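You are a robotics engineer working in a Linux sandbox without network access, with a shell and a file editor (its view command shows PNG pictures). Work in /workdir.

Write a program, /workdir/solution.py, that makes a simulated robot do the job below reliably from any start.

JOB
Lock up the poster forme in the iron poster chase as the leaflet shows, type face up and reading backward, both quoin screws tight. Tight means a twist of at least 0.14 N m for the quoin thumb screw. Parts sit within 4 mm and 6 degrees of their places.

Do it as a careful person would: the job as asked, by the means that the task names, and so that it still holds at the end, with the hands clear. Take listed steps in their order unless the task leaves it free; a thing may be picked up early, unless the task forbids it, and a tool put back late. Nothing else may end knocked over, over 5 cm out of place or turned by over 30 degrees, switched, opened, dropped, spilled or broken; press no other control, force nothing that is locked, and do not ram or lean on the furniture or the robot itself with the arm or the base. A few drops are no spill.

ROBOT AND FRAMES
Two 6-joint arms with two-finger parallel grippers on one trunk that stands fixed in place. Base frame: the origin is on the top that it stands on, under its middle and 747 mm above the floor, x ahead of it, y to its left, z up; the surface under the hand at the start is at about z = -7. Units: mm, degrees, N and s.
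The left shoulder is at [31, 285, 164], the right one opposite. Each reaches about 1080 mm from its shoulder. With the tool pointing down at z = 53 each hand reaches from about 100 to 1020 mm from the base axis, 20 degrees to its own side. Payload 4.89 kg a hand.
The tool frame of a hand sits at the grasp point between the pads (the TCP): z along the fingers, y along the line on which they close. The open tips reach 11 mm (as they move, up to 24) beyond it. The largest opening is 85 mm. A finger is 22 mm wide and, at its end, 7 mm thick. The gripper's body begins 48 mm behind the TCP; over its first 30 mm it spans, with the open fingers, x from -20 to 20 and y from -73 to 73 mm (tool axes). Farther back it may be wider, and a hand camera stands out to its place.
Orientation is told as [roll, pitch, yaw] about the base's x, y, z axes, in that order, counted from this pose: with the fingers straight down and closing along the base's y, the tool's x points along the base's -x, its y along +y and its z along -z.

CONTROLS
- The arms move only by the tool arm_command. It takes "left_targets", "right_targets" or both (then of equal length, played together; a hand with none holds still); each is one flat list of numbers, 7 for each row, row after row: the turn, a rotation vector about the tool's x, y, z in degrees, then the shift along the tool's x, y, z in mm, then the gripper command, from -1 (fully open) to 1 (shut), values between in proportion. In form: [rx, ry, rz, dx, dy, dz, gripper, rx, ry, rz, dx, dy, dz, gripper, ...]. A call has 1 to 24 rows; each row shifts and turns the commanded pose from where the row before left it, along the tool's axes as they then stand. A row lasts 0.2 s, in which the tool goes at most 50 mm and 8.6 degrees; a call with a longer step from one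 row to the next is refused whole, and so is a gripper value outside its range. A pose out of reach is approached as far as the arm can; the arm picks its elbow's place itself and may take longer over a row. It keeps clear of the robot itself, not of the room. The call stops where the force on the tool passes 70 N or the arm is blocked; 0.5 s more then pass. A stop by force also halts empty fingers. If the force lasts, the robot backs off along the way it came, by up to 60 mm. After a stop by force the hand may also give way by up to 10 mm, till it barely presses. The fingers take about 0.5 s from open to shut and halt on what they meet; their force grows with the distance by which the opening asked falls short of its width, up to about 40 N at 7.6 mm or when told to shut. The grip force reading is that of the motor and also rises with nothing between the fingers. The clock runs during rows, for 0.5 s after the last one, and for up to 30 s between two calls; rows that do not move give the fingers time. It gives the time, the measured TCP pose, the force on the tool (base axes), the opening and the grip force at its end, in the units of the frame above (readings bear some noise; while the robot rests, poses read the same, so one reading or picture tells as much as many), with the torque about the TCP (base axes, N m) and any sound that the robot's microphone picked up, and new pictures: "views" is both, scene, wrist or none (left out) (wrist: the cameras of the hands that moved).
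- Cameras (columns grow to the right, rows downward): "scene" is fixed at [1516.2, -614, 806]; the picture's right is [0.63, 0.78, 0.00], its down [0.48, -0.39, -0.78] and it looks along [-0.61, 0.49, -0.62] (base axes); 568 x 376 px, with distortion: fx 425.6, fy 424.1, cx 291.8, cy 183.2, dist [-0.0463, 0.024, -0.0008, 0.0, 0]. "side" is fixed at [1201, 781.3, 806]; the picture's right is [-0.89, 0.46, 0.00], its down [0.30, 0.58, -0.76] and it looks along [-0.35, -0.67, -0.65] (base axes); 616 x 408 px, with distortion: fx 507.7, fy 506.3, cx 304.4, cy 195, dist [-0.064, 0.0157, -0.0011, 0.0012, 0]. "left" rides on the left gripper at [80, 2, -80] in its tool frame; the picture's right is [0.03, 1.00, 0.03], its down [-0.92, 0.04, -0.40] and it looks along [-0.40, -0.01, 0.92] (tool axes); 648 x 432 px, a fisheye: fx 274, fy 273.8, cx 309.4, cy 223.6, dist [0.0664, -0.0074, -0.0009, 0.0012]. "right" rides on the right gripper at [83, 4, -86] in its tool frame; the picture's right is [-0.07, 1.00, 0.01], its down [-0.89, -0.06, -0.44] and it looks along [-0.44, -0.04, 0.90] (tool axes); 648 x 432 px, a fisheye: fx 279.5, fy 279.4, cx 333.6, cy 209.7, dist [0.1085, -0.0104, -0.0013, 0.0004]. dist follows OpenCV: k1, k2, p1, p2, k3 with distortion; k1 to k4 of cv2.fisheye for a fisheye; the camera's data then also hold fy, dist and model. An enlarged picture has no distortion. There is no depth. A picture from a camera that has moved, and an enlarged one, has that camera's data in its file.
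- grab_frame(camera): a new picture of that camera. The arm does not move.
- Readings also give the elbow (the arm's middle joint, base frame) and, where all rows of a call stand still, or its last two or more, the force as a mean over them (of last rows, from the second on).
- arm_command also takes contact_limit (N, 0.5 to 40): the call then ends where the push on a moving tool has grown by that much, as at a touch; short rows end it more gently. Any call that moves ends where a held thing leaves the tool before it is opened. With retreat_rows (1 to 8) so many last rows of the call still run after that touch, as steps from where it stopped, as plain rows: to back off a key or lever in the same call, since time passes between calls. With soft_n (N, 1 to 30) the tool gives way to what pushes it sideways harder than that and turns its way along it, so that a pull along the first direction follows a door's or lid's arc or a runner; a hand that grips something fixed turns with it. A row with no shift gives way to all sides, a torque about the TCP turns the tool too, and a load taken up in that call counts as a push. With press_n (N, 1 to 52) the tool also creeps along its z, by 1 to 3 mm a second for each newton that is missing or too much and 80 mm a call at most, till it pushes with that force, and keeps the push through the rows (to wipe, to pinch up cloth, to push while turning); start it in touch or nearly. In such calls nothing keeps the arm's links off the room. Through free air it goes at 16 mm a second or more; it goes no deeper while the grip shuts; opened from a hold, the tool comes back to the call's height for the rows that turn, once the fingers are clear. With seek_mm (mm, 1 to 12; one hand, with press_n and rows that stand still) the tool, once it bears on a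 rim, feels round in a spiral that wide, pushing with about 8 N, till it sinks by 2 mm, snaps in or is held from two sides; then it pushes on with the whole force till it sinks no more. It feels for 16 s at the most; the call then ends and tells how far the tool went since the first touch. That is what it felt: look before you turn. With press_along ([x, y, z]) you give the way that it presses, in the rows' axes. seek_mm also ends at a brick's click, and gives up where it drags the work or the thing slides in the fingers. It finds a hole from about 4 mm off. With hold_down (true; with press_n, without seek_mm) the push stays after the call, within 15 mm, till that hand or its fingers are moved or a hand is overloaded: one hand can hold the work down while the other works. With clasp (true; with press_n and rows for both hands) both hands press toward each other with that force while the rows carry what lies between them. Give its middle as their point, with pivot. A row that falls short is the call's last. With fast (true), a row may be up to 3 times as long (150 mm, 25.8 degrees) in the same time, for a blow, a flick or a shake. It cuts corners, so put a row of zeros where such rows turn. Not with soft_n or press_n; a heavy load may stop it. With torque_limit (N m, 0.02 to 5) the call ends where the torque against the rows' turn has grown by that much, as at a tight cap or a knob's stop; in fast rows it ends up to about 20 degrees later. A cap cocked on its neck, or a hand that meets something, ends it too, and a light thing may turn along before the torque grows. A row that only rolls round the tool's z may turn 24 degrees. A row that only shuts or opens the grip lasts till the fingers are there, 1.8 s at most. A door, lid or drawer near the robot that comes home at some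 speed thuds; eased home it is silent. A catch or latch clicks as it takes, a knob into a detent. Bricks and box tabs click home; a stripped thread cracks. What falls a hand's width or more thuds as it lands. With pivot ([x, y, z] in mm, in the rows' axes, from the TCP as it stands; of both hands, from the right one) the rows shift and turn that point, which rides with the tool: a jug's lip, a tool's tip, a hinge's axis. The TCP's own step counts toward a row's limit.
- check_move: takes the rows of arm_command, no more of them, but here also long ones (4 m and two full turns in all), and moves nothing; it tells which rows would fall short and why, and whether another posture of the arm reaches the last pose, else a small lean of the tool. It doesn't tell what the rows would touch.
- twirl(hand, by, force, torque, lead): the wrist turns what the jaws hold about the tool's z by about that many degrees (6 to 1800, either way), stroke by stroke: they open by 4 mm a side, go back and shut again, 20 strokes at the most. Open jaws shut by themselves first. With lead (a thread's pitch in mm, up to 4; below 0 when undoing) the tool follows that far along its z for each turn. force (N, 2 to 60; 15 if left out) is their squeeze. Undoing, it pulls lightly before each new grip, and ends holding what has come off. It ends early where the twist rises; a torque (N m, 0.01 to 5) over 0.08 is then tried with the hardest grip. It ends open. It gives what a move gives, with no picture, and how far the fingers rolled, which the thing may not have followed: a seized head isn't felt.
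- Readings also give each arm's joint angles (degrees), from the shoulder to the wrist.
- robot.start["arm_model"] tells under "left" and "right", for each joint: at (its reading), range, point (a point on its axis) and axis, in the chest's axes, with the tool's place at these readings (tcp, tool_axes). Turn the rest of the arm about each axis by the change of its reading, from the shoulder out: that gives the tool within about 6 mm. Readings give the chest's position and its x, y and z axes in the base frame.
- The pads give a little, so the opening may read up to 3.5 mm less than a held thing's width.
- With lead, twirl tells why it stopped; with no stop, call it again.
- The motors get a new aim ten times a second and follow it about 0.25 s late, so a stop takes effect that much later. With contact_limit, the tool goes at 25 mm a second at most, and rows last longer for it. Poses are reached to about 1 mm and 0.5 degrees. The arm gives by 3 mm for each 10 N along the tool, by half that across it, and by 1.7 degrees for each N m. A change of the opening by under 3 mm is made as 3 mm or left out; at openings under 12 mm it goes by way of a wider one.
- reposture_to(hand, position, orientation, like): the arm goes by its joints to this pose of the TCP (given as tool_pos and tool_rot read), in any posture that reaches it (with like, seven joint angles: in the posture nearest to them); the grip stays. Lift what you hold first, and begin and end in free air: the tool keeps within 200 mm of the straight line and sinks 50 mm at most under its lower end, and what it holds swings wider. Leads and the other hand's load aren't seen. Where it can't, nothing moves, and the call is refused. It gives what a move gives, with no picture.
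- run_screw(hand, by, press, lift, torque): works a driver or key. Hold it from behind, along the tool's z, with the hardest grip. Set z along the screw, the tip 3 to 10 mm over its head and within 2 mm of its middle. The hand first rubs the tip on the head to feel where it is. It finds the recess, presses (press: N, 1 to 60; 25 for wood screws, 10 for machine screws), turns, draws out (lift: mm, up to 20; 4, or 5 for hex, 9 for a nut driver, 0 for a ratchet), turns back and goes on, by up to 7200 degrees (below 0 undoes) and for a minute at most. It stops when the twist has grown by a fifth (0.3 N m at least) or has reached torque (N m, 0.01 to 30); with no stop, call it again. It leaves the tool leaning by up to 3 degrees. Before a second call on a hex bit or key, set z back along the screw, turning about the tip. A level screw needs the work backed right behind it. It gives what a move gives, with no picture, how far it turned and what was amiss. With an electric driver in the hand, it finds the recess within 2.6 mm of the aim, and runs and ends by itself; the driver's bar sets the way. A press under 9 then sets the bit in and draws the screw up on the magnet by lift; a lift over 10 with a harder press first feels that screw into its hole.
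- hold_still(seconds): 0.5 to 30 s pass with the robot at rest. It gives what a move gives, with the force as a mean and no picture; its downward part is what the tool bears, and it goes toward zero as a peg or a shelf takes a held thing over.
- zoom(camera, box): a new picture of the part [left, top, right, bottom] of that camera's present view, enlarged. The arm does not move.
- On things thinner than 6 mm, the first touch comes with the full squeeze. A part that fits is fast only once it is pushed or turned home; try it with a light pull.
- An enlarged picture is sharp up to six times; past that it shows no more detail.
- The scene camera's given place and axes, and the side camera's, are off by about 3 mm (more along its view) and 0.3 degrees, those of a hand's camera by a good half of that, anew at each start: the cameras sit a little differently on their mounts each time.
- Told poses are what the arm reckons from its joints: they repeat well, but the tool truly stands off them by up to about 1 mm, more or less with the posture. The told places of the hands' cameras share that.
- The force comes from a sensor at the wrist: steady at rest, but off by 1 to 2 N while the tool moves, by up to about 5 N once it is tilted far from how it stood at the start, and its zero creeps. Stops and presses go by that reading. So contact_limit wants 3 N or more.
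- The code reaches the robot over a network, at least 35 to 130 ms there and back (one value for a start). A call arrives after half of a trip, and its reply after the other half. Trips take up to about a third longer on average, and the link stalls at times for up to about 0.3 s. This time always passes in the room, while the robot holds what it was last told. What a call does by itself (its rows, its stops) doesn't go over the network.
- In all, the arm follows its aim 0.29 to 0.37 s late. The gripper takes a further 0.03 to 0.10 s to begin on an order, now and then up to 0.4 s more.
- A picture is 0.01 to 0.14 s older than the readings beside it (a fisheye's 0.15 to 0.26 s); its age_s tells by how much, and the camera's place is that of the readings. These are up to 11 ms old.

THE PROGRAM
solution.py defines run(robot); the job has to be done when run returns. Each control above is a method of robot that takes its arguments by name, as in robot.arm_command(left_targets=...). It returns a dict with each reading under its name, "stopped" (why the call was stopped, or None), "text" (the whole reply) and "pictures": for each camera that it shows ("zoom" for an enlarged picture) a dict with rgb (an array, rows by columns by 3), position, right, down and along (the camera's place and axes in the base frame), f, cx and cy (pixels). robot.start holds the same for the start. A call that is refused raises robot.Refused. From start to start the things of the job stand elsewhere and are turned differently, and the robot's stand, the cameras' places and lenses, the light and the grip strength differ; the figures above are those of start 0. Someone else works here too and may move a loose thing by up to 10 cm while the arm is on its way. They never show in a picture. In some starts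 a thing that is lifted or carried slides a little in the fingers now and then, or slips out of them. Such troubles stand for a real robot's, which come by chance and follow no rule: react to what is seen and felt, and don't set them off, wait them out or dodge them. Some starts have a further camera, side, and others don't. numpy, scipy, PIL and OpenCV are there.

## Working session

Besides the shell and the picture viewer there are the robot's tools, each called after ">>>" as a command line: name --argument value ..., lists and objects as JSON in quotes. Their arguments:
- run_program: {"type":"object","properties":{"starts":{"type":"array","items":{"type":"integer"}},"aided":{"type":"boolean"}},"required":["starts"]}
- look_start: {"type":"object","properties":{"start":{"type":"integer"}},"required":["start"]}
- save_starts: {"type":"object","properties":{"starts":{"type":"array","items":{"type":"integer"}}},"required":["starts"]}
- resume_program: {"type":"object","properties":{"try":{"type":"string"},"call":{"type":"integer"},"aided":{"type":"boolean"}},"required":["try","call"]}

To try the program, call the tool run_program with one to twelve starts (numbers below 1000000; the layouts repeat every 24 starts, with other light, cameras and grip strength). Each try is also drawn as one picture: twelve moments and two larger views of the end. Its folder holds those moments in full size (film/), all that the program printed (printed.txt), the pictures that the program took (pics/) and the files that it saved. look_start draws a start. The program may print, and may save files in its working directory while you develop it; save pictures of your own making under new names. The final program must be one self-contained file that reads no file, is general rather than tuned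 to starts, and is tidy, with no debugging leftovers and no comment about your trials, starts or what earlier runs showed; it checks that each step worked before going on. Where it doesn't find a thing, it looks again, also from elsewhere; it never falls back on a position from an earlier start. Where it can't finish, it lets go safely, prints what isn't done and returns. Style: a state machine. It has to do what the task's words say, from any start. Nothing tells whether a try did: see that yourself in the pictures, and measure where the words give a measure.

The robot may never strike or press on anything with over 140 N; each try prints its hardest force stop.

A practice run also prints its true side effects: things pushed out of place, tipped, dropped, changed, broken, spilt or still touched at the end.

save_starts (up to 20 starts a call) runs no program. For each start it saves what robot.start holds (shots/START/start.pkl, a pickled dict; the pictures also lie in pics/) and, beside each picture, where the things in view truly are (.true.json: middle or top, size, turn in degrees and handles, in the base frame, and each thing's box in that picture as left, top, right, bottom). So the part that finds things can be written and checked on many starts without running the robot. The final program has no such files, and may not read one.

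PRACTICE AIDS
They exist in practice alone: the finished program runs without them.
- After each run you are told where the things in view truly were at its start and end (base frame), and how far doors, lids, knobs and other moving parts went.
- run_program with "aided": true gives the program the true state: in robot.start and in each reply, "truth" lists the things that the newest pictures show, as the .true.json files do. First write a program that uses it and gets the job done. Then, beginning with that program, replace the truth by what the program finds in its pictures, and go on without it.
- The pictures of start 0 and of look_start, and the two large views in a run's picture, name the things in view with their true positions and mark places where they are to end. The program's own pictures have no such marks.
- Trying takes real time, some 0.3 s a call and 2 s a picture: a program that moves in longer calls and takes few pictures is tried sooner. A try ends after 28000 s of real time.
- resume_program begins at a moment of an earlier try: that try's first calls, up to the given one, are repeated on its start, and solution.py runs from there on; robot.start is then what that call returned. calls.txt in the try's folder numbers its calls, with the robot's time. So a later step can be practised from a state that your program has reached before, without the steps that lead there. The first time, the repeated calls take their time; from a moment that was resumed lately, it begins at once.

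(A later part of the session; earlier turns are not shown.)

```bash
cd /workdir && cat src/70_skills.py
```

```text
# ----------------------------------------------------------------------------
# Handling a part: taking it, putting it down, pushing it, screwing it tight
# ----------------------------------------------------------------------------
TIGHT, TWIST = 0.14, 0.22
TWIRL = 240  # degrees, after which the hand is set over the screw anew


class Hands:
    def __init__(self, planner):
        self.planner, self.rig, self.bench = planner, planner.rig, planner.bench

    def look_at(self, arm, part, play=5.0):
        """Find a part closely from where the hand is; if it isn't where it was, it is forgotten."""
        view = self.rig.look(arm, surroundings(part, part.pose))
        if self.bench.shows(view, part) and not self.bench.confirm([view], part, play):
            raise Setback(f"the {part.name} is not where it was")

    def pick(self, arm, part, grasp):
        self.rig.go(arm, shift(Z * HOVER) @ part.pose @ grasp.pose, min(grasp.width + 35, WIDE))
        expected = part.pose
        self.look_at(arm, part)
        if norm(turn_between(expected, part.pose)) > 30:
            raise Setback(f"the {part.name} lies the other way round", 0.3)
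        spare = next((spare for spare in ((10, 7, 5) if any(grasp.lean) else (18, 12, 8, 5))
                      if self.planner.costs(arm, part, [part.pose], [grasp], spare + 1, 2)[0, 0] < np.inf), None)
        if spare is None:
            raise Setback(f"there is no room round the {part.name}")
        tool = part.pose @ grasp.pose
        arm.asked = grasp.width + spare
        across = (part.pose @ grasp.squared.pose)[:3, 1]
        arm.settle(shift(unit(Z - across[2] * across) * (np.ptp(part.hull.points(1e3)[:, 2]) + 6)) @ tool, 0.7)
        if arm.feel_to(tool, 5, 4):
            raise Setback(f"the fingers met something beside the {part.name}")
        self.shut(arm, part, grasp, tool @ inverse(grasp.squared.pose))
        arm.slide(Z * HOVER, 14)
        self.study_hold(arm)

    def shut(self, arm, part, grasp, pose):
        """Shut the jaws on a part that is at this pose between them."""
        arm.grip(grasp.width + 3)
        arm.grip(grasp.width - 10)
        print('  grip',f([grasp.width,arm.opening,arm.read('finger_force')]),'err',f(arm.pose[:3,3]-(pose@grasp.squared.pose)[:3,3]),'F',f(arm.force),'lean',f(norm(np.array(grasp.lean,float)),0))#D
        if not -4.5 < arm.opening - grasp.width < 2 + norm(np.array(grasp.lean)) / 6:
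            raise Setback(f"the jaws did not shut on the {part.name}")
        arm.held, arm.hold = part, inverse(arm.pose) @ pose
        arm.gripped, part.home = min(arm.opening, grasp.width), False

    def study_hold(self, arm):
        """See how the part lies in the jaws; tells whether the picture shows that."""
        part, pads = arm.held, shift(Z * (tip_reach(arm.opening) - PAD_DEPTH))
        view = self.rig.look(arm, surroundings(part, arm.pose @ arm.hold), at_load=True)
        shape, tries = part.shape.at(inverse(pads) @ arm.hold), []
        overhangs = norm(shape.hull.pose[:3, 3]) > 22
        guesses = [(1, 0.08, 0), (3, 0, 0), (7, 0, 0)] + [(7, -0.05, -16), (7, -0.05, 16)] * bool(overhangs)
        for play, bonus, pitch in guesses:
            moved = arm.pose @ pads @ turn(Y * pitch)
            rough, fine = dict(x=play, z=0.8 * play), dict(x=0.7, y=0.7)
            if overhangs:
                rough.update(ry=1.3 * play)
            if part.kind != "screw":
                fine.update(ry=1, rx=1, rz=1.5)
            for spans in (rough, fine):
                moved, _, support = fit([view], shape, moved, spans)
            tries.append((support + bonus, inverse(arm.pose) @ moved @ inverse(pads) @ arm.hold))
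        dump('hold',view,part,arm.pose@pads,inverse(pads)@arm.hold); before=arm.hold#D
        support, hold = max(tries, key=first)
        d=inverse(pads)@hold@inverse(before)@pads; print('  hold',f(d[:3,3]),'r',f(turn_between(np.eye(4),d)),f([t[0] for t in tries],2))#D
        if support > 0.4:
            arm.hold = hold
        return support > 0.4

    def let_go(self, arm, spare=5.0):
        part, arm.held = arm.held, None
        part.pose = self.bench.settled(part, arm.pose @ arm.hold)
        arm.grip(arm.opening + spare)
        arm.slide(Z * HOVER, 10)

    def carry_over(self, arm, goal, height=HOVER, exactly=True):
        """Bring the held part over a pose, allowing for how it lies in the jaws."""
        above = shift(Z * height) @ goal
        self.rig.go(arm, above @ inverse(arm.hold))
        if not self.study_hold(arm) and exactly:
            raise Setback(f"the {arm.held.name} lies askew in the jaws")
        self.rig.make_sure_of_room(arm, [above, goal] @ inverse(arm.hold))
        arm.settle(above @ inverse(arm.hold))

    def lower(self, arm, goal, beyond=3.0):
        """Lower the held part until it bears; returns how far it stayed over its goal."""
        def height():
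            return (arm.pose @ arm.hold)[2, 3] - goal[2, 3]

        if not arm.feel_to(shift(Z * 3) @ goal @ inverse(arm.hold), 4, 4):
            arm.feel(Z * -(height() + beyond), 3, 1.2)
        print('  lowered',f(height()),'off',f(carry(inverse(goal),(arm.pose@arm.hold)[:3,3])),'F',f(arm.force))#D
        return height()

    def put_aside(self, move):
        self.carry_over(move.arm, move.goal, exactly=False)
        height = self.lower(move.arm, move.goal, 9)
        if height > 13:
            raise Setback(f"something is in the way of the {move.part.name}")
        self.let_go(move.arm, 12)
        if height > 6:
            self.look_at(move.arm, move.part)

    def hand_over(self, move):
        giver, part, taker, grasp = move.arm, move.part, move.onward.arm, move.onward.grasp
        self.carry_over(giver, move.goal, 0, exactly=False)
        pose = giver.pose @ giver.hold
        taker.asked = grasp.width + 20
        self.rig.drive(taker, taker.linkage.postures(pose @ grasp.pose @ shift(Z * -STANDOFF))[0])
        if taker.feel_to(pose @ grasp.pose, 4, 4):
            taker.straight(taker.pose @ shift(Z * -STANDOFF))
            raise Setback(f"the {taker.name} hand did not get round the {part.name}")
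        self.shut(taker, part, grasp, pose)
        giver.held = None
        giver.grip(giver.opening + 20)
        giver.straight(giver.pose @ shift(Z * -STANDOFF))
        self.study_hold(taker)

    def put_in(self, move):
        arm, part, setting = move.arm, move.part, move.setting
        for nudge in setting.nudges:
            goal = shift(part.place[:3, :2] @ nudge) @ move.goal
            self.carry_over(arm, goal, HOVER - setting.drop)
            if not (arm.feel_to(goal @ inverse(arm.hold)) if setting.drop else self.lower(arm, goal) > 5):
                break
            arm.slide(Z * 20)
        else:
            raise Setback(f"the {part.name} does not go down into the chase")
        if setting.slid:
            arm.slide(Z * 1.0)
            arm.feel(part.place[:3, 0] * -(5 + nudge[0]), 3, 1.0)
            print('  slid',f(carry(inverse(part.place),(arm.pose@arm.hold)[:3,3])),'F',f(arm.force))#D
        self.let_go(arm)
        self.look_at(arm, part, 3)

    def seat(self, move):
        """Stand a screw in its boss, where it sinks as far as the thread."""
        arm, part = move.arm, move.part
        self.carry_over(arm, move.goal, 14)
        if self.lower(arm, move.goal, 10) > -5:
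            arm.play([arm.pose] * 3, press_n=4, seek_mm=3, press_along=(-arm.pose[2, :3]).tolist())
        sunk = carry(inverse(part.place), (arm.pose @ arm.hold)[:3, 3])
        print('  sunk',f(sunk))#D
        if not -11 < sunk[2] < -4.5 or norm(sunk[:2]) > 6:
            raise Setback("the screw did not enter its hole")
        self.let_go(arm, 12)
        part.pose = part.place @ shift(Z * -self.bench.scale * FREE_DEPTH)
        self.look_at(arm, part, 3)

    def tighten(self, part, quoin):
        """Slide a quoin home by its screw, run the screw down, and try it with more than the twist asked for."""
        pitch, lowest = self.bench.scale * PITCH, part.place[2, 3] - self.bench.scale * STEM
        arm, grasp = self.planner.turning_hold(part, flat(*quoin.place[:2, 3], lowest, heading(part.pose[:, 0])))
        self.rig.go(arm, shift(Z * HOVER) @ part.pose @ grasp.pose, grasp.width + 25)
        self.look_at(arm, part, 3)
        arm.asked = grasp.width + 10
        arm.settle(shift(Z * 16) @ part.pose @ grasp.pose)
        if arm.feel_to(part.pose @ grasp.pose):
            raise Setback("the fingers met something beside the screw")
        way = quoin.place[:3, 0] * (quoin.place[:3, 0] @ (quoin.place - part.pose)[:3, 3])
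        if norm(way) > 2:
            arm.grip(grasp.width - 10)
            arm.feel(way, 6, 1.0)
            arm.grip(grasp.width + 10)
            part.pose = shift(way) @ part.pose
        quoin.pose = quoin.place
        for _ in range(16):
            stopped = arm.call("twirl", hand=arm.name, by=TWIRL, torque=TWIST, lead=pitch)["stopped"]
            print('  twirl',stopped and stopped[:20],arm.readings.get('fingers rolled'),f((arm.pose-part.pose@grasp.pose)[:3,3]),f(arm.posture[3:5]),arm.opening)#D
            part.pose = shift(Z * max(-pitch * TWIRL / 360, lowest - part.pose[2, 3])) @ part.pose
            arm.grip(grasp.width + 10)
            arm.settle(part.pose @ grasp.pose, 0.8)
            if stopped and self.bears_twist(arm, grasp.width):
                part.pose, part.home = shift(Z * (lowest - part.pose[2, 3])) @ part.pose, True
                break
        arm.slide(Z * HOVER)
        if not part.home:
            part.forget()
            raise Setback("the screw does not come tight")

    def bears_twist(self, arm, width):
        """Whether the screw between the jaws resists a twist safely over the one that counts as tight."""
        def twist():
            return np.mean([arm.call("hold_still", seconds=0.5)[f"{arm.name}_moment"][2] for _ in range(2)])

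        slack, found = twist(), 0.0
        arm.grip(width - 10)
        for _ in range(14 * (arm.opening > width - 4.5)):
            arm.play([arm.pose @ turn(Z * 1.0)])
            found = twist() - slack
            print('  twist',f(found,3),f(arm.posture[5]),arm.opening)#D
            if found > (TIGHT + TWIST) / 2:
                break
        arm.grip(width + 10)
        return found > (TIGHT + TWIST) / 2

    def push(self, part, way, short, arm, pose, opening, length):
        """Push a part in the chase until it bears, or until it is `short` of its place."""
        self.rig.go(arm, shift(Z * HOVER) @ pose, opening)
        arm.settle(shift(Z * 24) @ pose, 0.6)
        if arm.feel_to(pose, 4, 3):
            raise Setback(f"the fingers met something behind the {part.name}")
        start = arm.pose
        touched = arm.feel(way * (length - short if short else length + 3), 6, 1.6)
        print('  pushed',touched,'open',opening,f([length,way@(arm.pose-start)[:3,3]]),'F',f(arm.force))#D
        part.pose = shift(way * (way @ (part.place - part.pose)[:3, 3] - short)) @ part.pose
        part.home = touched or not short
        arm.slide(way * -min(way @ (arm.pose - start)[:3, 3], 7), 4)
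        arm.slide(Z * HOVER)
        arm.grip(60)
        self.look_at(arm, part, 3)

    def drag(self, part, arm, pose, way):
        """Draw a part a little way with the finger tips on its top."""
        self.rig.go(arm, shift(Z * HOVER) @ pose, 0.0)
        arm.settle(shift(Z * 12) @ pose, 0.6)
        arm.feel(Z * -17, 3, 1.0)
        pressing = dict(press_n=6, press_along=(-arm.pose[2, :3]).tolist())
        arm.play([shift(max(share, 0) * way) @ arm.pose for share in np.linspace(-0.4, 1, 15)], **pressing)
        print('  dragged',f((arm.pose-pose)[:3,3]),'F',f(arm.force))#D
        part.pose = shift(way) @ part.pose
        arm.slide(Z * HOVER)
        arm.grip(60)
        self.look_at(arm, part)

    def sweep(self, stroke):
        """Make a stroke with the rake or the shut fingers; where the part has gone is then to be seen."""
        arm, part, start = stroke.arm, stroke.part, stroke.start
        if arm.held:
            rake = start @ arm.hold
            self.carry_over(arm, rake, exactly=False)
            start = rake @ inverse(arm.hold)
        else:
            self.rig.go(arm, shift(Z * HOVER) @ start, 0.0)
        expected = part.middle
        self.look_at(arm, part)
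        start = shift(part.middle - expected) @ start
        if arm.feel_to(start, 3, 4):
            raise Setback(f"something is in the way beside the {part.name}")
        arm.feel(stroke.way, 10, 5)
        print('  swept',part.kind,arm.name,arm.held and arm.held.kind,f([stroke.gain,norm(stroke.way)],0),'err',f(arm.pose[:3,3]-start[:3,3]-stroke.way),'to',f([*stroke.end[:2,3],heading(stroke.end[:,0])],0))#D
        arm.slide(unit(stroke.way) * -6, 4)
        part.pose = stroke.end
        part.forget()
        arm.slide(Z * HOVER)
```

```bash
cd /workdir && (OMP_NUM_THREADS=1 OPENBLAS_NUM_THREADS=1 timeout 500 python t_job.py 18 2>&1 | tail -40); cat t_job.py; cat build.py; cat probes/full.py
```

```text
18 FAIL 200 be:l_ be:lb ru:l_ ru:l_ ru:l_ ru:l_ ru:l_ ru:l_ ru:l_ ru:l_ ru:l_ ru:l_ ru:l_ ru:l_ ru:l_ ru:l_ ru:l_ ru:l_ ru:l_ ru:l_ ru:l_ ru:l_ ru:l_ ru:l_ ru:l_ ru:l_ ru:l_ ru:l_ ru:l_ ru:l_
from off import *
import off
from multiprocessing import Pool
cv2.setNumThreads(1)
off.note=off.say=lambda *a:None
def one(s):
    job=world(s%24); b=job.bench; out=[]; t0=time.time(); rng=np.random.default_rng(s); P=job.planner
    off.print=lambda *a: out.append('<'+a[0][:60]+'>') if a[0].startswith(('Set','Not')) else None
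    def scatter(p,c,r):
        while True:
            T=flat(*(c[:2]+rng.uniform(.4,1)*r*toward(rng.uniform(0,360))[:2]),b.top,rng.uniform(0,360) if p.pose is None else heading(p.pose[:,0])+rng.uniform(-20,20))
            if not any(p.shape.hull.grown(8).at(T).meets(x) for x in b.low([p])+BASES) and min(norm(T[:2,3]-[60,y]) for y in(420,-420))<1075: p.pose=T; return
    for p in b.steps:
        if p.pose is None: scatter(p,carry(b.chase,[400,-40,0]),150)
    if s>=24:
        for i in rng.choice(17,5,replace=False): scatter(b.steps[i],b.steps[i].middle,90)
    b.note_extent()
    class H:
        def pick(s,arm,p,g): arm.held,arm.hold,arm.gripped=p,inverse(g.squared.pose),g.width; out.append(p.kind[:2]+':'+arm.name[0]+'~'*any(g.lean))
        def put_aside(s,m): m.arm.held=None; m.part.pose=m.goal; out[-1]+='b' if b.in_chase(m.part.middle) else '_'
        def put_in(s,m):
            m.arm.held=None; m.part.pose=b.settled(m.part,shift(-2.5*m.setting.slid*m.part.place[:3,0])@m.goal); out.pop()
        def hand_over(s,m): m.arm.held=None; out.append('HAND'); s.pick(m.onward.arm,m.part,m.onward.grasp)
        def seat(s,m): m.arm.held=None; m.part.pose=m.part.place@shift(-7*Z); out.pop()
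        def tighten(s,p,q):
            a,g=P.turning_hold(p,p.place@shift(-13.5*Z)); out.extend([f'<tilt {g.cost}>']*(g.cost>0))
            p.home=True
        def push(s,p,way,short,*a): p.pose=shift(way*(way@(p.place-p.pose)[:3,3]-short))@p.pose; p.home=not short
        def sweep(s,k): k.part.pose=k.end; out.append(f'({k.part.kind[:2]}{k.gain:.0f})')
    job.hands=H(); job.raking_from=int(os.environ.get("RF",job.raking_from))
    def inspect(): job.inspected=job.part.kind if job.part else 'all'; return State.CHOOSE
    job.inspect=inspect; job.leave=lambda:State.END; job.recover=lambda:job.free_hand(job.busy_arm) if job.busy_arm else State.CHOOSE; off.PATIENCE=9
    job.run(State.CHOOSE); ok=all(p.near_place(4,6) for p in b.steps)
    print(s,'ok' if ok else 'FAIL',f(time.time()-t0,0),' '.join(out)[:400],flush=True)
    if not ok: cv2.imwrite(f'v/rake{s}.png',plot(job,[p for p in b.loose() if not P.in_reach(p,p.pose)])); pickle.dump([p.pose for p in b.parts],open(f'v/fail{s}.pkl','wb'))
with Pool(2) as P: P.map(one,[int(a) for a in sys.argv[1:]] or range(24),1)
import glob,sys,pickle,base64
def source(extra=None,state=None):
    s=''.join(open(f).read() for f in sorted(glob.glob('/workdir/src/*.py')))
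    if extra=='final': return ''.join(l for l in s.splitlines(True) if not l.rstrip().endswith('#D'))
    if state:
        f,*n=state.split(':'); d=pickle.load(open(f,'rb')); d=d[int(n[0])] if n else d
        s+='\nCALL=%s'%(n[-1] if n else 0)+'\nSTATE=%r\n'%pickle.dumps({k:v for k,v in d.items() if k not in('wide','overview')})
    return s+('\n'+open('/workdir/probes/common.py').read()+open(extra).read() if extra else '')
if __name__=='__main__': open('/workdir/solution.py','w').write(source(*sys.argv[1:]))
def main(robot):
    job=Job(robot)
    if 'STATE' in globals(): restore(job,pickle.loads(STATE)); job.run(State.CHOOSE)
    else: job.run()
```

```bash
cd /workdir && cat src/48_bench.py src/50_rig.py && cat off.py
```

```text
# ----------------------------------------------------------------------------
# What is known of the things on the bench
# ----------------------------------------------------------------------------
FORME = [["beech stick"], "TNIRP", ["rule"], "ELAS", ["beech stick"], ["quoin"]]
PLAY, WITHIN_A_PUSH = 0.1, 25.0


class Bench:
    def __init__(self):
        self.chase, self.scale = np.eye(4), 1.0
        self.cards, self.parts = [], []
        self.extent = np.empty((0, 2))
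        self.step = 0  # the index of the first part that is not in its place

    @property
    def top(self):
        return self.chase[2, 3] - self.scale * PLATE_THICKNESS

    @property
    def plate(self):
        """The room over the chase's plate."""
        return Box.standing(*self.scale * PLATE, -PLATE_THICKNESS, 60).at(self.chase)

    def lay_out(self):
        """List the parts in the leaflet's order, each with its place in the chase."""
        self.parts = []
        (left, head), rows = self.scale * INSIDE / 2 * [-1, 1], []

        def add(kind, x, y, z=0.0, yaw=0.0):
            self.parts.append(Part(kind, SHAPES[kind].scaled(self.scale), place=self.chase @ flat(x, y, z, yaw)))

        for row in FORME:
            right = left
            for kind in row:
                width, depth, _ = self.scale * SHAPES[kind].size + PLAY
                rows.append((kind, right + width / 2, head - depth / 2))
                right += width
            head -= depth
        right = left + self.scale * SHAPES["rule"].size[0] + 4 * PLAY
        stick, quoin = (self.scale * SHAPES[kind].size[1] for kind in ("side stick", "quoin"))
        bosses = [(rows[-1][1] + 1.2, (head + depth - self.scale * INSIDE[1] / 2) / 2), ((right + stick - left) / 2, 0)]
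        for entry in rows[:-1]:
            add(*entry)
        add("side stick", right + stick / 2, 0, yaw=90)
        add("quoin", *bosses[0])
        add("quoin", *bosses[1], yaw=90)
        for boss in bosses:
            add("screw", *boss, self.scale * BOSS_TOP)
        self.parts.append(Part("block", SHAPES["block"]))

    @property
    def steps(self):
        return [part for part in self.parts if part.place is not None]

    def locks(self):
        """For the foot and the side: the stick, the quoin behind it and the quoin's screw."""
        return [self.steps[-6::2], self.steps[-5::2]]

    def screens(self):
        return [one.solids[0] for one in self.cards]

    def tall(self):
        """The cards, with room at their sides, and their struts; the leaflet needs room above it too."""
        boxes = []
        for face, _, *struts in (one.solids for one in self.cards):
            extra = 13.5 * Z * (face.pose[:3, 2] @ self.chase[:3, 1] > 0)
            boxes += [Box(face.pose @ shift(extra), face.half + extra + 12 * Y), *struts]
        return boxes

    def fixtures(self):
        """The chase, the cards' feet, and the space behind the cards, where other work lies."""
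        behind = Box.between([-450, 335, -20], [450, 650, 150])
        feet = [one.solids[1].at(shift(Z * (self.top + 2 - one.solids[1].pose[2, 3]))) for one in self.cards]
        return [*(box.at(self.chase) for box in (*CHASE.scaled(self.scale).solids, behind)), *feet]

    def note_extent(self):
        """The bench's top reaches at least as far as things have been seen to lie on it."""
        boxes = [CHASE.solids[-1].at(self.chase), *(one.solids[1] for one in self.cards)]
        corners = [box.points(1e4)[:, :2] for box in (*boxes, *(part.hull for part in self.lying()))]
        corners = np.vstack([self.extent, *corners])
        self.extent = np.array([corners.min(0), corners.max(0)])

    def supports(self, points):
        """Which points are known to lie over the bench."""
        return ((points[..., :2] > self.extent[0]) & (points[..., :2] < self.extent[1])).all(-1)

    def in_chase(self, points):
        return (np.abs(carry(inverse(self.chase), points)[..., :2]) < self.scale * INSIDE / 2).all(-1)

    def ground(self, points):
        """The height of the bench, the chase's bed or the type that is set, under each point."""
        heights = np.where(self.in_chase(points), self.chase[2, 3], self.top)
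        for part in self.lying(self.parts[self.step:]):
            if part.kind in (*GLYPHS, "rule"):
                over = part.hull.grown(1e3 * Z).distance(points) < 2
                heights = np.where(over, part.pose[2, 3] + part.shape.size[2], heights)
        return heights

    def settled(self, part, pose):
        """The pose in which a part comes to lie when it is let go."""
        part = Part(part.kind, part.shape, pose)
        stand = pose @ inverse(part.rest)
        return flat(*part.middle[:2], self.ground(part.middle), heading(stand[:, 0])) @ part.rest

    def neighbours(self, part):
        return [box.grown(-0.7) for box in self.low([part]) if box.distance(part.middle) < 110]

    def shows(self, view, part, share=0.3):
        """Whether enough of a part's top is in sight."""
        return view.sees(carry(part.pose @ inverse(part.rest), part.shape.at(part.rest).upper_half().points)).mean() > share

    def confirm(self, views, part, play):
        """Refine a part's pose by the views, or forget it if they don't bear it out."""
        rest, near = part.rest, self.neighbours(part)
        score, pose = weigh(views, part, rest, part.pose @ inverse(rest), play, near)
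        for wider in (8, 15):
            if score < CLEAR:
                rival, moved = weigh(views, part, rest, part.pose @ inverse(rest), wider, near)
                if rival > max(score + 0.05, BELIEVABLE):
                    score, pose = rival, moved
        dump('see',views[-1],part,part.pose,[(b.pose,b.half) for b in near])#D
        if part.kind == "screw" and not part.near_place(20, 3):
            rival, tipped = weigh_screw(views, part, pose, (pose @ inverse(rest))[2, 3], near)
            if rival > max(score + 0.07, CLEAR - 0.09):
                score, pose = rival, tipped
        if part.kind in ("N", "S") and not self.in_chase(part.middle):
            rival, spun = weigh(views, part, rest, pose @ inverse(rest) @ turn(Z * 180), 1, near)
            part.lead += score - rival
            print('  lead',f([score,rival,part.lead],2))#D
            if part.lead < 0:
                score, pose, part.lead = rival, spun, -part.lead
        print('  see',part.kind,f(score,2),'moved',f((pose-part.pose)[:2,3]),f(turn_between(part.pose,pose)[2]),'at',f(carry(inverse(part.place),pose[:3,3])[:2]) if part.place is not None else '')#D
        if score > BELIEVABLE - 0.1:
            part.pose = pose
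        else:
            part.forget()
        return part.pose is not None

    def take_stock(self, views, spot, held):
        """Check the parts that the views show round a spot, and look there for those that are lost."""
        for part in self.lying(held):
            clear = [view for view in views if self.shows(view, part, 0.9)]
            if clear and not self.in_chase(part.middle) and norm(part.middle - spot) < 170:
                self.confirm(clear, part, 5)
        for _, quoin, screw in self.locks():
            if screw.pose is None and quoin.near_place(15, 6):
                seats = (quoin.pose @ shift(Z * self.scale * (BOSS_TOP - depth)) for depth in (FREE_DEPTH, 10, STEM))
                score, pose = max((weigh(views, screw, np.eye(4), seat) for seat in seats), key=first)
                screw.pose = pose if score > CLEAR else None
        chart = Chart(views, spot - 230, spot + 230, 1.5)
        identify(chart, self.parts, self.top, self.low(held), FACES)
        bed = self.chase[2, 3]
        taken = [box for box in self.low(held) if box.pose[2, 3] > bed]
        identify(chart, self.parts, bed, taken, FACES, self.in_chase(chart.points(bed)))
        chart = Chart(views, spot - 170, spot + 170, 1.5)
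        for part in self.steps:
            if part.pose is None and part.last_seen is not None and len(views) > 1:
                part.pose = find_perched(chart, part, self.top, self.low(held))

    def check_forme(self, views):
        """Refine the poses of the parts in the chase; two views also show if one rides on its neighbours."""
        for part in self.lying():
            if self.in_chase(part.middle) and self.confirm(views, part, 3) and len(views) > 1 and part.kind != "screw":
                near, rest = self.neighbours(part), part.rest
                level = weigh(views, part, rest, part.pose @ inverse(rest), 1, near)[0]
                score, pose = weigh_perched(views, part, part.pose, 5, near)
                if score>level+0.06 and abs(pose[2,3]-part.pose[2,3])>2: print('  rides?',part.kind,f([level,score],2),f(pose[2,3]-part.pose[2,3]),f(norm(views[0].eye-views[1].eye),0))#D
                if score > max(level + 0.1, CLEAR) and pose[2, 3] > part.pose[2, 3] + 5:
                    part.pose = pose

    def lying(self, without=()):
        return [part for part in self.parts if part.pose is not None and part not in without]

    def loose(self, without=()):
        """The parts of the forme that have not been brought to their places yet."""
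        done = [part for index, part in enumerate(self.steps)
                if part.near_place(WITHIN_A_PUSH if index <= self.step else 6, 8)]
        return [part for part in self.lying([*without, *done]) if part.place is not None]

    def low(self, without=()):
        return [*self.fixtures(), *(box for part in self.lying(without) for box in part.boxes())]


# ----------------------------------------------------------------------------
# Both arms and the cameras at the bench: getting about and taking pictures
# ----------------------------------------------------------------------------
def ball_points(centre, radius):
    return centre + radius * np.array([toward(yaw) for yaw in range(0, 360, 30)])


def surroundings(part, pose):
    """What a close picture of a part takes in; a screw's is wider, so that its knurls don't show."""
    box = part.shape.hull.at(pose)
    return np.vstack([box.grown(12).points(1e3), ball_points(box.pose[:3, 3], 130 if part.kind == "screw" else 70)])


class Rig:
    def __init__(self, robot, bench):
        self.robot, self.bench = robot, bench
        readings = dict(robot.start)
        self.arms = [Arm(robot, name, readings) for name in ("right", "left")]
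        self.fixed = [name for name in ("scene", "side") if name in robot.start["pictures"]]

    def other(self, arm):
        return self.arms[arm is self.arms[0]]

    def space(self, arm, without=()):
        """The room that this arm has while the other one is parked."""
        other = self.other(arm)
        return Space(arm.linkage, [TRUNK, *self.bench.tall()], self.bench.low([arm.held, *without]), self.bench.top,
                     other.balls(PARKED))

    def make_sure_of_room(self, arm, poses):
        if self.space(arm).arm_room(arm.linkage.postures(poses), arm.asked).min() < -3:
            raise Setback(f"the {arm.name} arm has no room where it is to go")

    def go(self, arm, pose, opening=None):
        """Take the hand through free air to a pose; the other arm makes way first."""
        arm.asked = arm.asked if opening is None else opening
        self.make_sure_of_room(arm, pose)
        other = self.other(arm)
        if norm((other.posture - PARKED) * EFFORT) > 30:
            self.drive(other, PARKED)
        self.drive(arm, arm.linkage.postures(pose)[0])

    def drive(self, arm, posture):
        """Take an arm to a posture, past the other one as it stands."""
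        other, opening = self.other(arm), max(arm.opening, arm.asked)
        space = replace(self.space(arm), other=other.balls(other.posture))
        routes = (space.route(arm.posture, posture, opening, arm.load, effort) for effort in (1, 2, 3))
        route = next((route for route in routes if route is not None), None)
        if route is None:
            raise Setback(f"the {arm.name} arm has no free way")
        stopped = arm.travel(route)
        if stopped:
            raise Setback(f"the {arm.name} arm was stopped: {stopped}", 4)

    def viewpoints(self, arm, centre, distance, without=()):
        """Poses from which the hand's camera sees a point, and how good each is (lower is better)."""
        out = unit((centre - arm.linkage.shoulder) * [1, 1, 0])
        sight = arm.mount[:3, 3] + distance * unit(Z - 0.2 * X)
        choices = lattice([0, 8, 16, 24, 32, 40, -12, -24, -36], range(0, 360, 15)).reshape(-1, 2)
        poses = np.array([shift(centre) @ turn(np.cross(out, Z) * tilt) @ turn(Z * yaw) @ DOWN @ shift(-sight)
                          for tilt, yaw in choices])
        space, postures, opening = self.space(arm, without), arm.linkage.postures(poses), max(arm.opening, 0)
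        free = space.arm_room(postures, opening) > 12
        free[free] = space.tip_room(poses[free], [*fingers(opening), *arm.load]) > 10
        eyes = (poses @ arm.mount)[:, :3, 3]
        for box in space.tall:
            free &= ~box.grown(12).hides(centre + 15 * Z, eyes) | (box.distance(centre + 15 * Z) < 22)
        slant = np.degrees(np.arccos(unit(eyes - centre)[:, 2]))
        costs = np.abs(choices[:, 0]) / 2 + slant + norm((postures - arm.posture) * EFFORT) / 40 + awkwardness(postures)
        return poses[free], costs[free]

    def zoom(self, camera, whole, points):
        """An enlarged picture of those of the points that lie in the camera's whole view."""
        pixels = whole.project(np.reshape(points, (-1, 3)))
        middle = np.clip((pixels.min(0) + pixels.max(0)) / 2, 25, whole.size - 25)
        half = np.maximum(np.ptp(pixels, axis=0) / 2, 24)
        box = [*np.maximum(middle - half, 0), *np.minimum(middle + half, whole.size - 1)]
        return self.arms[0].call("zoom", camera=camera, box=[int(side) for side in box])["pictures"]["zoom"]

    def look(self, arm, points, at_load=False):
        """An enlarged picture of the points from where the hand is."""
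        arm.play([arm.pose])
        arm.lens.pose = arm.pose @ arm.mount
        view = arm.view(self.zoom(arm.name, arm.lens, points))
        view.screens += [*self.bench.screens(), *(box.grown(2).at(arm.pose) for box in arm.load if not at_load)]
        return view

    def look_around(self, arm):
        """The whole view of a hand's camera."""
        arm.play([arm.pose])
        view = arm.view(arm.call("grab_frame", camera=arm.name)["pictures"][arm.name])
        view.screens += self.bench.screens()
        return view

    def visit(self, centre, radius, distance, arms=None, shun=()):
        """Take a hand over a point for a picture, away from the eyes of the views to shun; None if it can't be."""
        offers = []
        for arm in arms or self.arms:
            for stretch in (1, 1.25, 1.6, 2.1, 2.8, 0.8):
                for pose, cost in zip(*self.viewpoints(arm, centre, stretch * distance)):
                    likeness = sum(max(0, 110 - norm((pose @ arm.mount)[:3, 3] - view.eye)) for view in shun)
                    offers.append((cost + 45 * abs(np.log(stretch)) + likeness, arm, pose))
        if not offers:
            return None
        _, arm, pose = min(offers, key=lambda offer: offer[0])
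        self.go(arm, pose)
        return self.look(arm, ball_points(centre, radius))


from dev import *
import build,time,sys,os; exec(build.source())
SC=dict(zip(range(24),[1.035,1.046,1.026,0.985,1.053,0.961,0.968,0.946,0.961,0.922,1.063,0.972,1.026,0.998,0.993,0.979,0.956,1.058,0.937,0.979,0.972,0.922,0.946,1.015]))
def unpack(d):
    v=View({**d['picture'],'rgb':cv2.imdecode(d['picture']['rgb'],1)},[Box(*b) for b in d['screens']]); v.tool=d['tool']
    if 'pose' in d: v.pose=d['pose']
    return v
GS=[0,1,2,4,5,7,9,10,12,16,17,20,21]
def gathered(s): return {k:[unpack(d) for d in L] for k,L in pickle.load(open(glob.glob(f'/workdir/runs/01[45]_start{s}/views.pkl')[0],'rb')).items()}
def f(x,n=2): return ' '.join(f'{v:.{n}f}' for v in np.ravel(x))
def corrected(s):
    G=gathered(s); T,k,H=pickle.load(open('/workdir/ch.pkl','rb'))[s]; d=start(s)
    M={h:inverse(G[h][0].tool)@G[h][0].told for h in H}
    for L in G.values():
        for v in L:
            if v.tool is not None:
                h=min(M,key=lambda h:np.abs(M[h]-inverse(v.tool)@v.told).sum()); v.arm=h
                v.pose=shift(-H[h][1])@v.tool@H[h][0]@inverse(v.tool)@v.told
    return G,T,k,T[2,3]-12*k
def kind_of(n): return n[-1].upper() if 'letter' in n else {'beech furniture stick':'beech stick','brass rule':'rule','red side stick':'side stick','steel quoin':'quoin','quoin thumb screw':'screw'}[n]
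def tpose(t,top): return flat(*t['centre'][:2],top,t['yaw'])
def cards_of(s): return [Box(*b) for c in pickle.load(open('/workdir/cards.pkl','rb'))[s] for b in c if c[1][0][1,3]>-400 and c[1][0][0,3]<900]
class Fake:
    class Refused(Exception): pass
    def __init__(s,d): s.start=d
def world(s,d=None):
    d=d or pickle.load(open('/workdir/worlds.pkl','rb'))[s]; job=Job(Fake(start(LAY[s%24]))); b=job.bench
    b.chase,b.scale=d['chase'],d['scale']; b.cards=[Shape([Box(*x) for x in s],e) for s,e in d['cards']]
    b.cards=b.cards[:2]; b.lay_out()
    for p,(k,q) in zip(b.parts,d['parts']): p.pose=q
    b.extent=d.get('extent',b.extent); b.note_extent()
    for p,h,q,s in zip(b.parts,d.get('home',[]),d.get('places',[]),d.get('seen',[])): p.home,p.place,p.last_seen=h,q,s
    return job
def dumps(run,want=lambda d:True):
    o=open(glob.glob(f'/workdir/runs/{run}*/dump.pkl')[0],'rb'); L=[]
    while True:
        try: d=pickle.load(o)
        except EOFError: return
        if want(d): yield (d[0],d[1],unpack(d[2]),*d[3:])
def snap(run,n=None):
    S=pickle.load(open(glob.glob(f'/workdir/runs/{run}*/S.pkl')[0],'rb')); return S[n or max(S)]
def reachmap(job,arm,pts,tilts=(0,15,30,45,-25)):
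    sp=job.rig.space(arm); sp.low=[]; ok=np.zeros(len(pts),bool); az=heading(pts-arm.linkage.shoulder)
    F=np.array([flat(*p,a) for p,a in zip(pts,az)])
    for t in tilts: ok|=sp.arm_room(arm.linkage.postures(F@bite(30,2.5,-t)),50)>6
    return ok
def plot(job,mark=(),extra=(),S=2.6,reach=True):
    b=job.bench; px=lambda P:np.int32((np.array(P)[...,[1,0]]-[-780,250 if b.chase[0,3]>600 else -100])/S); im=np.full((int(950/S),int(1560/S),3),255,'u1')
    pts=lattice(np.arange(-100,1200,15.),np.arange(-780,780,15.),[b.top]).reshape(-1,3)
    for k,a in enumerate(job.rig.arms*reach):
        for p in px(pts[reachmap(job,a,pts)]): im[max(p[1]-3,0):max(p[1]+3,0),max(p[0]-3,0):p[0]+3,2*k]=215
    def box(x,c): cv2.polylines(im,[cv2.convexHull(px(x.points(1e4)))],True,c,1,cv2.LINE_AA)
    for x in b.fixtures()+b.tall(): box(x,(120,120,120))
    for p in b.lying():
        c=(0,0,255) if p in mark else (0,0,0); box(p.hull,c); cv2.putText(im,p.kind[:2] if len(p.kind)>1 else p.kind,tuple(px(p.middle)+[-4,4]),0,.35,c,1)
    for x,c in extra: box(x,c)
    return im
```

View /workdir/v/rake18.png

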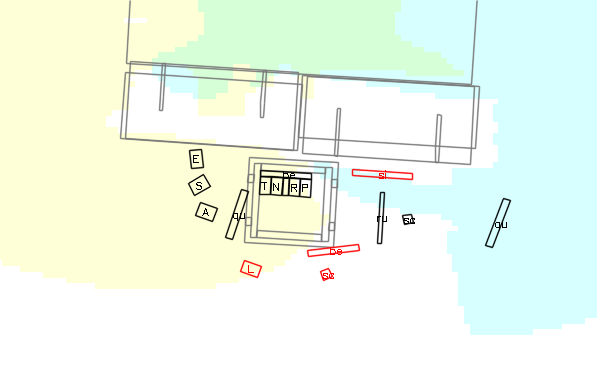

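```bash
cd /workdir && cat src/40_kinematics.py src/45_arm.py; ls runs | awk -F_start '{ if ($2%24==18) print }'; ls shots/18 shots/18/pics
```

```text
# ----------------------------------------------------------------------------
# The arms' geometry. A posture is [swing of the arm, reach of its wrist,
# height of the TCP, outward tilt, sideways lean and roll of the tool].
# ----------------------------------------------------------------------------
DOWN = turn(Y * 180)
WIDE = 85.2
FINGER_WIDTH, FINGER_THICKNESS, TIP_THICKNESS, TIP_LENGTH = 22.0, 12.5, 7.0, 4.5
UPPER_ARM, FOREARM, WRIST_ASIDE, WRIST_AHEAD, TOOL_LENGTH = 425.0, 392.0, 134.0, 100.0, 242.0
OVERSHOOT = 1.5  # near full stretch, so much more reach lowers the elbow a good deal
FOREARM_RADII = [41] * 19 + [57, 57, 57, 52, 46]
LIMITS = np.array([[-80, 60, -30, -50, -55, -170], [80, 815, 650, 70, 55, 170]])
EFFORT = np.array([12.0, 1.0, 1.0, 5.0, 5.0, 2.0])
PARKED = np.array([-2.0, 250.0, 420.0, 0.0, 0.0, 0.0])
TRUNK = Box.standing(130, 130, 0, 700)
BASES = [Box.standing(200, 200, -15, 100).at(shift([60, y, 0])) for y in (-420, 420)]


def tip_reach(opening):
    """How far the finger tips stand beyond the TCP."""
    return 57.15 * np.sqrt(1 - (opening / 114.3 - 0.1028) ** 2) - 32.85


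def fingers(opening):
    """The ends of both fingers as boxes in the tool's frame."""
    tip, x = tip_reach(opening), FINGER_WIDTH / 2
    return [Box.between([-x, side * opening / 2, tip - top], [x, side * (opening / 2 + thickness), tip - bottom])
            for side in (-1, 1)
            for thickness, bottom, top in ((TIP_THICKNESS, 0, TIP_LENGTH), (FINGER_THICKNESS, TIP_LENGTH, 38))]


def hand_balls(opening):
    """The gripper above its fingers, with its camera, as rows of centre and radius in the tool's frame."""
    knuckle = opening / 2 + 18
    return np.array([[0, -knuckle, -38, 20], [0, knuckle, -38, 20], [0, -52, -66, 23], [0, 52, -66, 23],
                     [0, 0, -88, 42], [0, 0, -125, 45], [0, 0, -165, 45], [0, 0, -205, 42],
                     [84, 2, -100, 30], [50, 0, -125, 25], [-48, 0, -85, 28]], float)


def awkwardness(postures):
    """A far roll counts a little; an outward swing counts more, for it turns the shoulder toward other work."""
    return np.abs(postures[:, 5]) / 30 + 2 * np.maximum(-6 - postures[:, 0], 0)


def gaps(balls, others):
    """For each set of balls, its least distance from the other balls."""
    apart = cdist(balls[..., :3].reshape(-1, 3), others[:, :3]) - others[:, 3]
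    return (apart.min(1).reshape(balls.shape[:2]) - balls[..., 3]).min(1)


class Linkage:
    """Relates the postures of one arm, its tool's poses and the room that it takes up."""

    def __init__(self, side):
        self.inward = np.array([1, -side, 1])
        self.shoulder = np.array([60.0, 420.0 * side, 164.0])

    def axes(self, swing):
        cos, sin = np.cos(swing)[:, None], np.sin(swing)[:, None]
        return (cos * X + sin * Y) * self.inward, (cos * Y - sin * X) * self.inward

    def postures(self, poses):
        poses = np.reshape(poses, (-1, 4, 4))
        tool_x, tool_z = poses[:, :3, 0], poses[:, :3, 2]
        wrist = poses[:, :3, 3] - TOOL_LENGTH * tool_z - self.shoulder
        swing = np.radians(heading(wrist * self.inward)) - np.arcsin(np.minimum(WRIST_ASIDE / norm(wrist[:, :2]), 1))
        out, aside = self.axes(swing)
        tilt = np.arctan2((tool_z * out).sum(1), -tool_z[:, 2])
        lean = np.arcsin(np.clip((tool_z * aside).sum(1), -1, 1))
        back = -np.cos(tilt)[:, None] * out - np.sin(tilt)[:, None] * Z
        roll = np.arctan2((np.cross(tool_z, back) * tool_x).sum(1), (back * tool_x).sum(1))
        reach = (wrist * out).sum(1) - WRIST_AHEAD * np.cos(tilt)
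        return np.column_stack([np.degrees(swing), reach, poses[:, 2, 3], *np.degrees([tilt, lean, roll])])

    def joints(self, postures):
        """The tool's poses, and for each the first wrist joint and the arm's two level axes."""
        postures = np.reshape(postures, (-1, 6))
        out, aside = self.axes(np.radians(postures[:, 0]))
        tilt, lean, roll = np.radians(postures[:, 3:]).T[..., None]
        ahead = np.cos(tilt) * out + np.sin(tilt) * Z
        tool_z = np.cos(lean) * (np.sin(tilt) * out - np.cos(tilt) * Z) + np.sin(lean) * aside
        tool_x = -np.cos(roll) * ahead - np.sin(roll) * np.cross(tool_z, ahead)
        onward = WRIST_ASIDE * aside + WRIST_AHEAD * ahead + TOOL_LENGTH * tool_z
        wrist = self.shoulder + postures[:, 1:2] * out
        wrist[:, 2] = postures[:, 2] - onward[:, 2]
        poses = np.tile(np.eye(4), (len(postures), 1, 1))
        poses[:, :3] = np.stack([tool_x, np.cross(tool_z, tool_x), tool_z, wrist + onward], -1)
        return poses, wrist, out, aside

    def poses(self, postures):
        return self.joints(postures)[0]

    def allows(self, postures):
        span = norm(self.joints(postures)[1] - self.shoulder)
        return ((postures > LIMITS[0]) & (postures < LIMITS[1])).all(1) & (span > 150) & (span < 811)

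    def body(self, postures):
        """For each posture, the balls that fill the arm's upper and its lower half."""
        poses, wrist, out, aside = self.joints(postures)
        span = norm(wrist - self.shoulder) + OVERSHOOT
        rise = np.arcsin((wrist[:, 2] - self.shoulder[2]) / span)
        rise += np.arccos(np.clip((span ** 2 + UPPER_ARM ** 2 - FOREARM ** 2) / (2 * span * UPPER_ARM), -1, 1))
        elbow = self.shoulder + UPPER_ARM * (np.cos(rise)[:, None] * out + np.sin(rise)[:, None] * Z)
        shoulder = np.broadcast_to(self.shoulder, wrist.shape)

        def rod(start, end, radius, count):
            return np.insert(np.linspace(start, end, count, axis=1), 3, radius, -1)

        upper = [rod(shoulder - 120 * Z, shoulder, 65, 3), rod(shoulder + 70 * aside, shoulder + 155 * aside, 60, 3),
                 rod(shoulder + 138 * aside, elbow + 138 * aside, 54, 12),
                 rod(elbow + 25 * aside, elbow + 147 * aside, 56, 6)]
        second, third = wrist + WRIST_ASIDE * aside, poses[:, :3, 3] - TOOL_LENGTH * poses[:, :3, 2]
        lower = [rod(elbow + 7 * aside, wrist + 7 * aside, FOREARM_RADII, 24), rod(wrist - 20 * aside, second, 43, 6),
                 rod(1.3 * second - 0.3 * third, third, [47, 45, 45, 45, 45], 5)]
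        return np.hstack(upper), np.hstack(lower)


def placed_balls(poses, balls):
    centres = balls[:, :3] @ poses[:, :3, :3].transpose(0, 2, 1) + poses[:, None, :3, 3]
    return np.dstack([centres, np.broadcast_to(balls[:, 3], centres.shape[:2])])


@dataclass
class Space:
    """What one arm has to keep clear of: tall boxes, low boxes, the bench's top and the other arm."""
    linkage: Linkage
    tall: list
    low: list
    floor: float
    other: np.ndarray

    def arm_room(self, postures, opening=WIDE):
        """The least clearance of the arm and the gripper's body in each posture."""
        postures = np.reshape(postures, (-1, 6))
        possible, room = self.linkage.allows(postures), np.full(len(postures), -1e3)
        if possible.any():
            upper, lower = self.linkage.body(postures[possible])
            hand = placed_balls(self.linkage.poses(postures[possible]), hand_balls(opening))
            whole = np.hstack([upper[:, 8:], lower, hand])
            own = norm(hand[:, :, None, :3] - upper[:, None, :16, :3]) - hand[:, :, None, 3] - upper[:, None, :16, 3]
            rooms = [own.min((1, 2)) - 8, gaps(whole[:, ::2], self.other) - 30,
                     (hand[..., 2] - hand[..., 3]).min(1) - self.floor]
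            rooms += [(box.distance(whole[..., :3]) - whole[..., 3]).min(1) for box in self.tall]
            rooms += [(box.distance(hand[..., :3]) - hand[..., 3]).min(1) + 4 for box in self.low]
            room[possible] = np.min(rooms, 0)
        return room

    def tip_room(self, poses, boxes, spacing=11):
        """The least clearance, in each pose of the tool, of boxes that ride with it."""
        poses = np.reshape(poses, (-1, 4, 4))
        local = np.vstack([box.points(spacing) for box in boxes])
        points = placed_balls(poses, np.insert(local, 3, 0, 1))[..., :3]
        room = np.minimum(points[..., 2].min(1) - self.floor, 30)
        for box in (*self.tall, *self.low):
            near = box.distance(poses[:, :3, 3]) < norm(local).max() + 30
            if near.any():
                room[near] = np.minimum(room[near], box.distance(points[near]).min(1))
        return room

    def own_room(self, postures, boxes):
        """The least clearance, in each posture, of boxes that ride with the tool from the arm's upper half."""
        balls = np.insert(np.vstack([box.points(25) for box in boxes]), 3, 0, 1)
        points, upper = placed_balls(self.linkage.poses(postures), balls), self.linkage.body(postures)[0]
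        return (norm(points[:, :, None, :3] - upper[:, None, :12, :3]) - upper[:, None, :12, 3]).min((1, 2)) - 10

    def route(self, start, goal, opening, load, effort):
        """Postures that lead from one posture to another with room to spare, or None."""
        def room(postures):
            tips = self.tip_room(self.linkage.poses(postures), [*fingers(opening), *load])
            own = self.own_room(postures, load or fingers(opening)[::2])
            return np.column_stack([self.arm_room(postures, opening), tips, own])

        def leg(one, other):
            return np.linspace(one, other, int(norm((other - one) * EFFORT) / 12) + 2)

        wanted = np.minimum(room(np.array([start, goal])).min(0) - 1.5 * effort, np.array([18, 10, 20]) / effort ** 0.5)
        stops = [start, goal]
        for end, roll, (pull, lift) in itertools.product(
                (start, goal), (start[5], goal[5]), ((0, 0), (6, 25), (30, 70), (-70, 40), (90, 180), (190, 330))):
            stops.append([*(end[:5] + [0, -pull, lift, 0, 0]), roll])
        chance = np.random.default_rng()
        for spread in np.linspace(0.2, 1.5, 30 * effort):
            stop = start + chance.random() * (goal - start) + spread * chance.normal(size=6) * [12, 110, 0, 6, 0, 30]
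            stops.append(stop + [0, 0, spread * 250 * chance.random(), 0, 0, 0])
        for end, spread in itertools.product((start, goal), np.linspace(20, 130, 70 * (effort - 1))):
            stops.append(end + spread * (chance.normal(size=6) / EFFORT + [0, 0, 0.7, 0, 0, 0]))
        stops = np.array(stops)
        stops = stops[(room(stops) >= wanted).all(1)]
        costs, checked = (cdist(stops * EFFORT, stops * EFFORT) + 40) ** effort, set()
        for _ in range(300 * effort):
            before = dijkstra(costs, indices=0, return_predecessors=True)[1]
            if before[1] < 0:
                break
            chain = [(before[1], 1)]
            while chain[0][0]:
                chain.insert(0, (before[chain[0][0]], chain[0][0]))
            for one, other in chain:
                if (one, other) not in checked and (room(leg(stops[one], stops[other])) < wanted).any():
                    costs[one, other] = costs[other, one] = np.inf
                    break
                checked.add((one, other))
            else:
                return np.vstack([leg(stops[one], stops[other]) for one, other in chain])
        return None


# ----------------------------------------------------------------------------
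# One arm of the robot
# ----------------------------------------------------------------------------
class Setback(Exception):
    """A step did not work; the weight tells how much of the job's patience that uses up."""

    def __init__(self, message, weight=1.0):
        super().__init__(message)
        self.weight = weight


class Arm:
    def __init__(self, robot, name, readings):
        self.robot, self.name, self.readings = robot, name, readings
        self.linkage = Linkage(1 if name == "left" else -1)
        self.asked = WIDE
        self.held, self.hold, self.gripped = None, None, 0.0
        self.correction, self.offset = np.eye(4), np.zeros(3)
        self.lens = View(robot.start["pictures"][name])
        self.mount = inverse(self.pose) @ self.lens.told

    def read(self, what):
        return np.array(self.readings[f"{self.name}_{what}"], float)

    @property
    def pose(self):
        roll, pitch, yaw = self.read("tool_rot")
        return flat(*(self.read("tool_pos") - self.offset), yaw) @ turn(Y * pitch) @ turn(X * roll) @ DOWN

    @property
    def posture(self):
        return self.linkage.postures(self.pose)[0]

    @property
    def opening(self):
        return float(self.read("opening"))

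    @property
    def force(self):
        return self.read("contact_force")

    @property
    def load(self):
        return self.held.boxes(self.hold) if self.held else []

    def balls(self, posture):
        upper, lower = self.linkage.body(posture[None])
        load = [np.insert(box.points(30), 3, 0, 1) for box in self.load]
        hand = placed_balls(self.linkage.poses(posture), np.vstack([hand_balls(WIDE), *load]))
        return np.hstack([upper[:, ::2], lower[:, ::2], hand])[0]

    def call(self, control, **arguments):
        try:
            reply = getattr(self.robot, control)(**arguments)
        except self.robot.Refused as refusal:
            raise Setback(f"{control} was refused: {refusal}") from None
        self.readings.update(reply)
        return reply

    def play(self, poses, **options):
        """Send the tool through the poses, one for each row. Returns why it was stopped, if it was."""
        rows = [[*turn_between(one, other), *(inverse(one) @ other)[:3, 3], 1 - 2 * self.asked / WIDE]
                for one, other in zip([self.pose, *poses], poses)]
        for index in range(0, len(rows), 24):
            targets = {f"{self.name}_targets": np.ravel(rows[index:index + 24]).tolist()}
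            stopped = self.call("arm_command", **targets, **options)["stopped"]
            if self.held and self.opening < self.gripped - 3.5:
                part, self.held = self.held, None
                part.pose = self.pose @ self.hold
                part.forget()
                raise Setback(f"the {part.name} has slipped out of the jaws")
            if stopped and "blocked" in stopped:
                raise Setback(f"the {self.name} arm was blocked", 5)
            if stopped:
                return stopped
        return None

    def straight(self, goal, stride=12.0, **options):
        start = self.pose
        way, spin = goal[:3, 3] - start[:3, 3], turn_between(start, goal)
        count = int(max(norm(way) / stride, norm(spin) / min(stride, 7))) + 1
        shares = np.arange(1, count + 1) / count
        return self.play([shift(share * way) @ start @ turn(share * spin) for share in shares], **options)

    def slide(self, way, stride=12.0, **options):
        return self.straight(shift(way) @ self.pose, stride, **options)

    def feel(self, way, force=3.0, stride=2.5):
        """Move gently; tells whether the tool met something."""
        return bool(self.slide(way, stride, contact_limit=force))

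    def feel_to(self, goal, force=3.0, stride=2.5):
        """Move gently to where a pose is; tells whether the tool was held up on the way."""
        self.feel((goal - self.pose)[:3, 3], force, stride)
        return norm((goal - self.pose)[:3, 3]) > 3

    def settle(self, goal, tolerance=0.4):
        for _ in range(3):
            if norm(goal[:3, 3] - self.pose[:3, 3]) < tolerance and norm(turn_between(self.pose, goal)) < 0.4:
                break
            if self.straight(goal):
                raise Setback(f"the {self.name} hand was held up")

    def travel(self, postures):
        poses = self.linkage.poses(postures)
        costs = [max(norm(other[:3, 3] - one[:3, 3]) / 42, norm(turn_between(one, other)) / 7.5, 1e-6)
                 for one, other in zip(poses, poses[1:])]
        progress = np.cumsum([0, *costs])
        pace = np.cumsum([0.5, *np.ones(int(progress[-1])), 0.5])
        rows = np.column_stack([np.interp(pace / pace[-1] * progress[-1], progress, column) for column in postures.T])
        return self.play(self.linkage.poses(rows))

    def grip(self, opening):
        self.asked = float(np.clip(opening, 0, WIDE))
        self.play([self.pose] * 2)

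    def view(self, picture):
        view = View(picture, self.screens())
        view.arm, view.tool = self, shift(self.offset) @ self.pose
        self.correct(view)
        return view

    def correct(self, view):
        view.pose = shift(-self.offset) @ view.tool @ self.correction @ inverse(view.tool) @ view.told

    def screens(self):
        """The parts of the gripper that stand in its camera's view."""
        opening = max(self.opening, 0)
        links = [Box.between([-21, side * (opening / 2 - 1), tip_reach(opening) - 34], [21, side * 78, -110])
                 for side in (-1, 1)]
        boxes = [*(box.grown(1.5) for box in fingers(opening)), *links, Box.between([-36, -50, -48], [36, 50, -150])]
        return [box.at(self.pose) for box in boxes]


016_start18
027_start114
034_start162
shots/18:
pics
start.pkl

shots/18/pics:
000_left.json
000_left.png
000_left.true.json
000_right.json
000_right.png
000_right.true.json
000_scene.json
000_scene.png
000_scene.true.json
000_side.json
000_side.png
000_side.true.json
```

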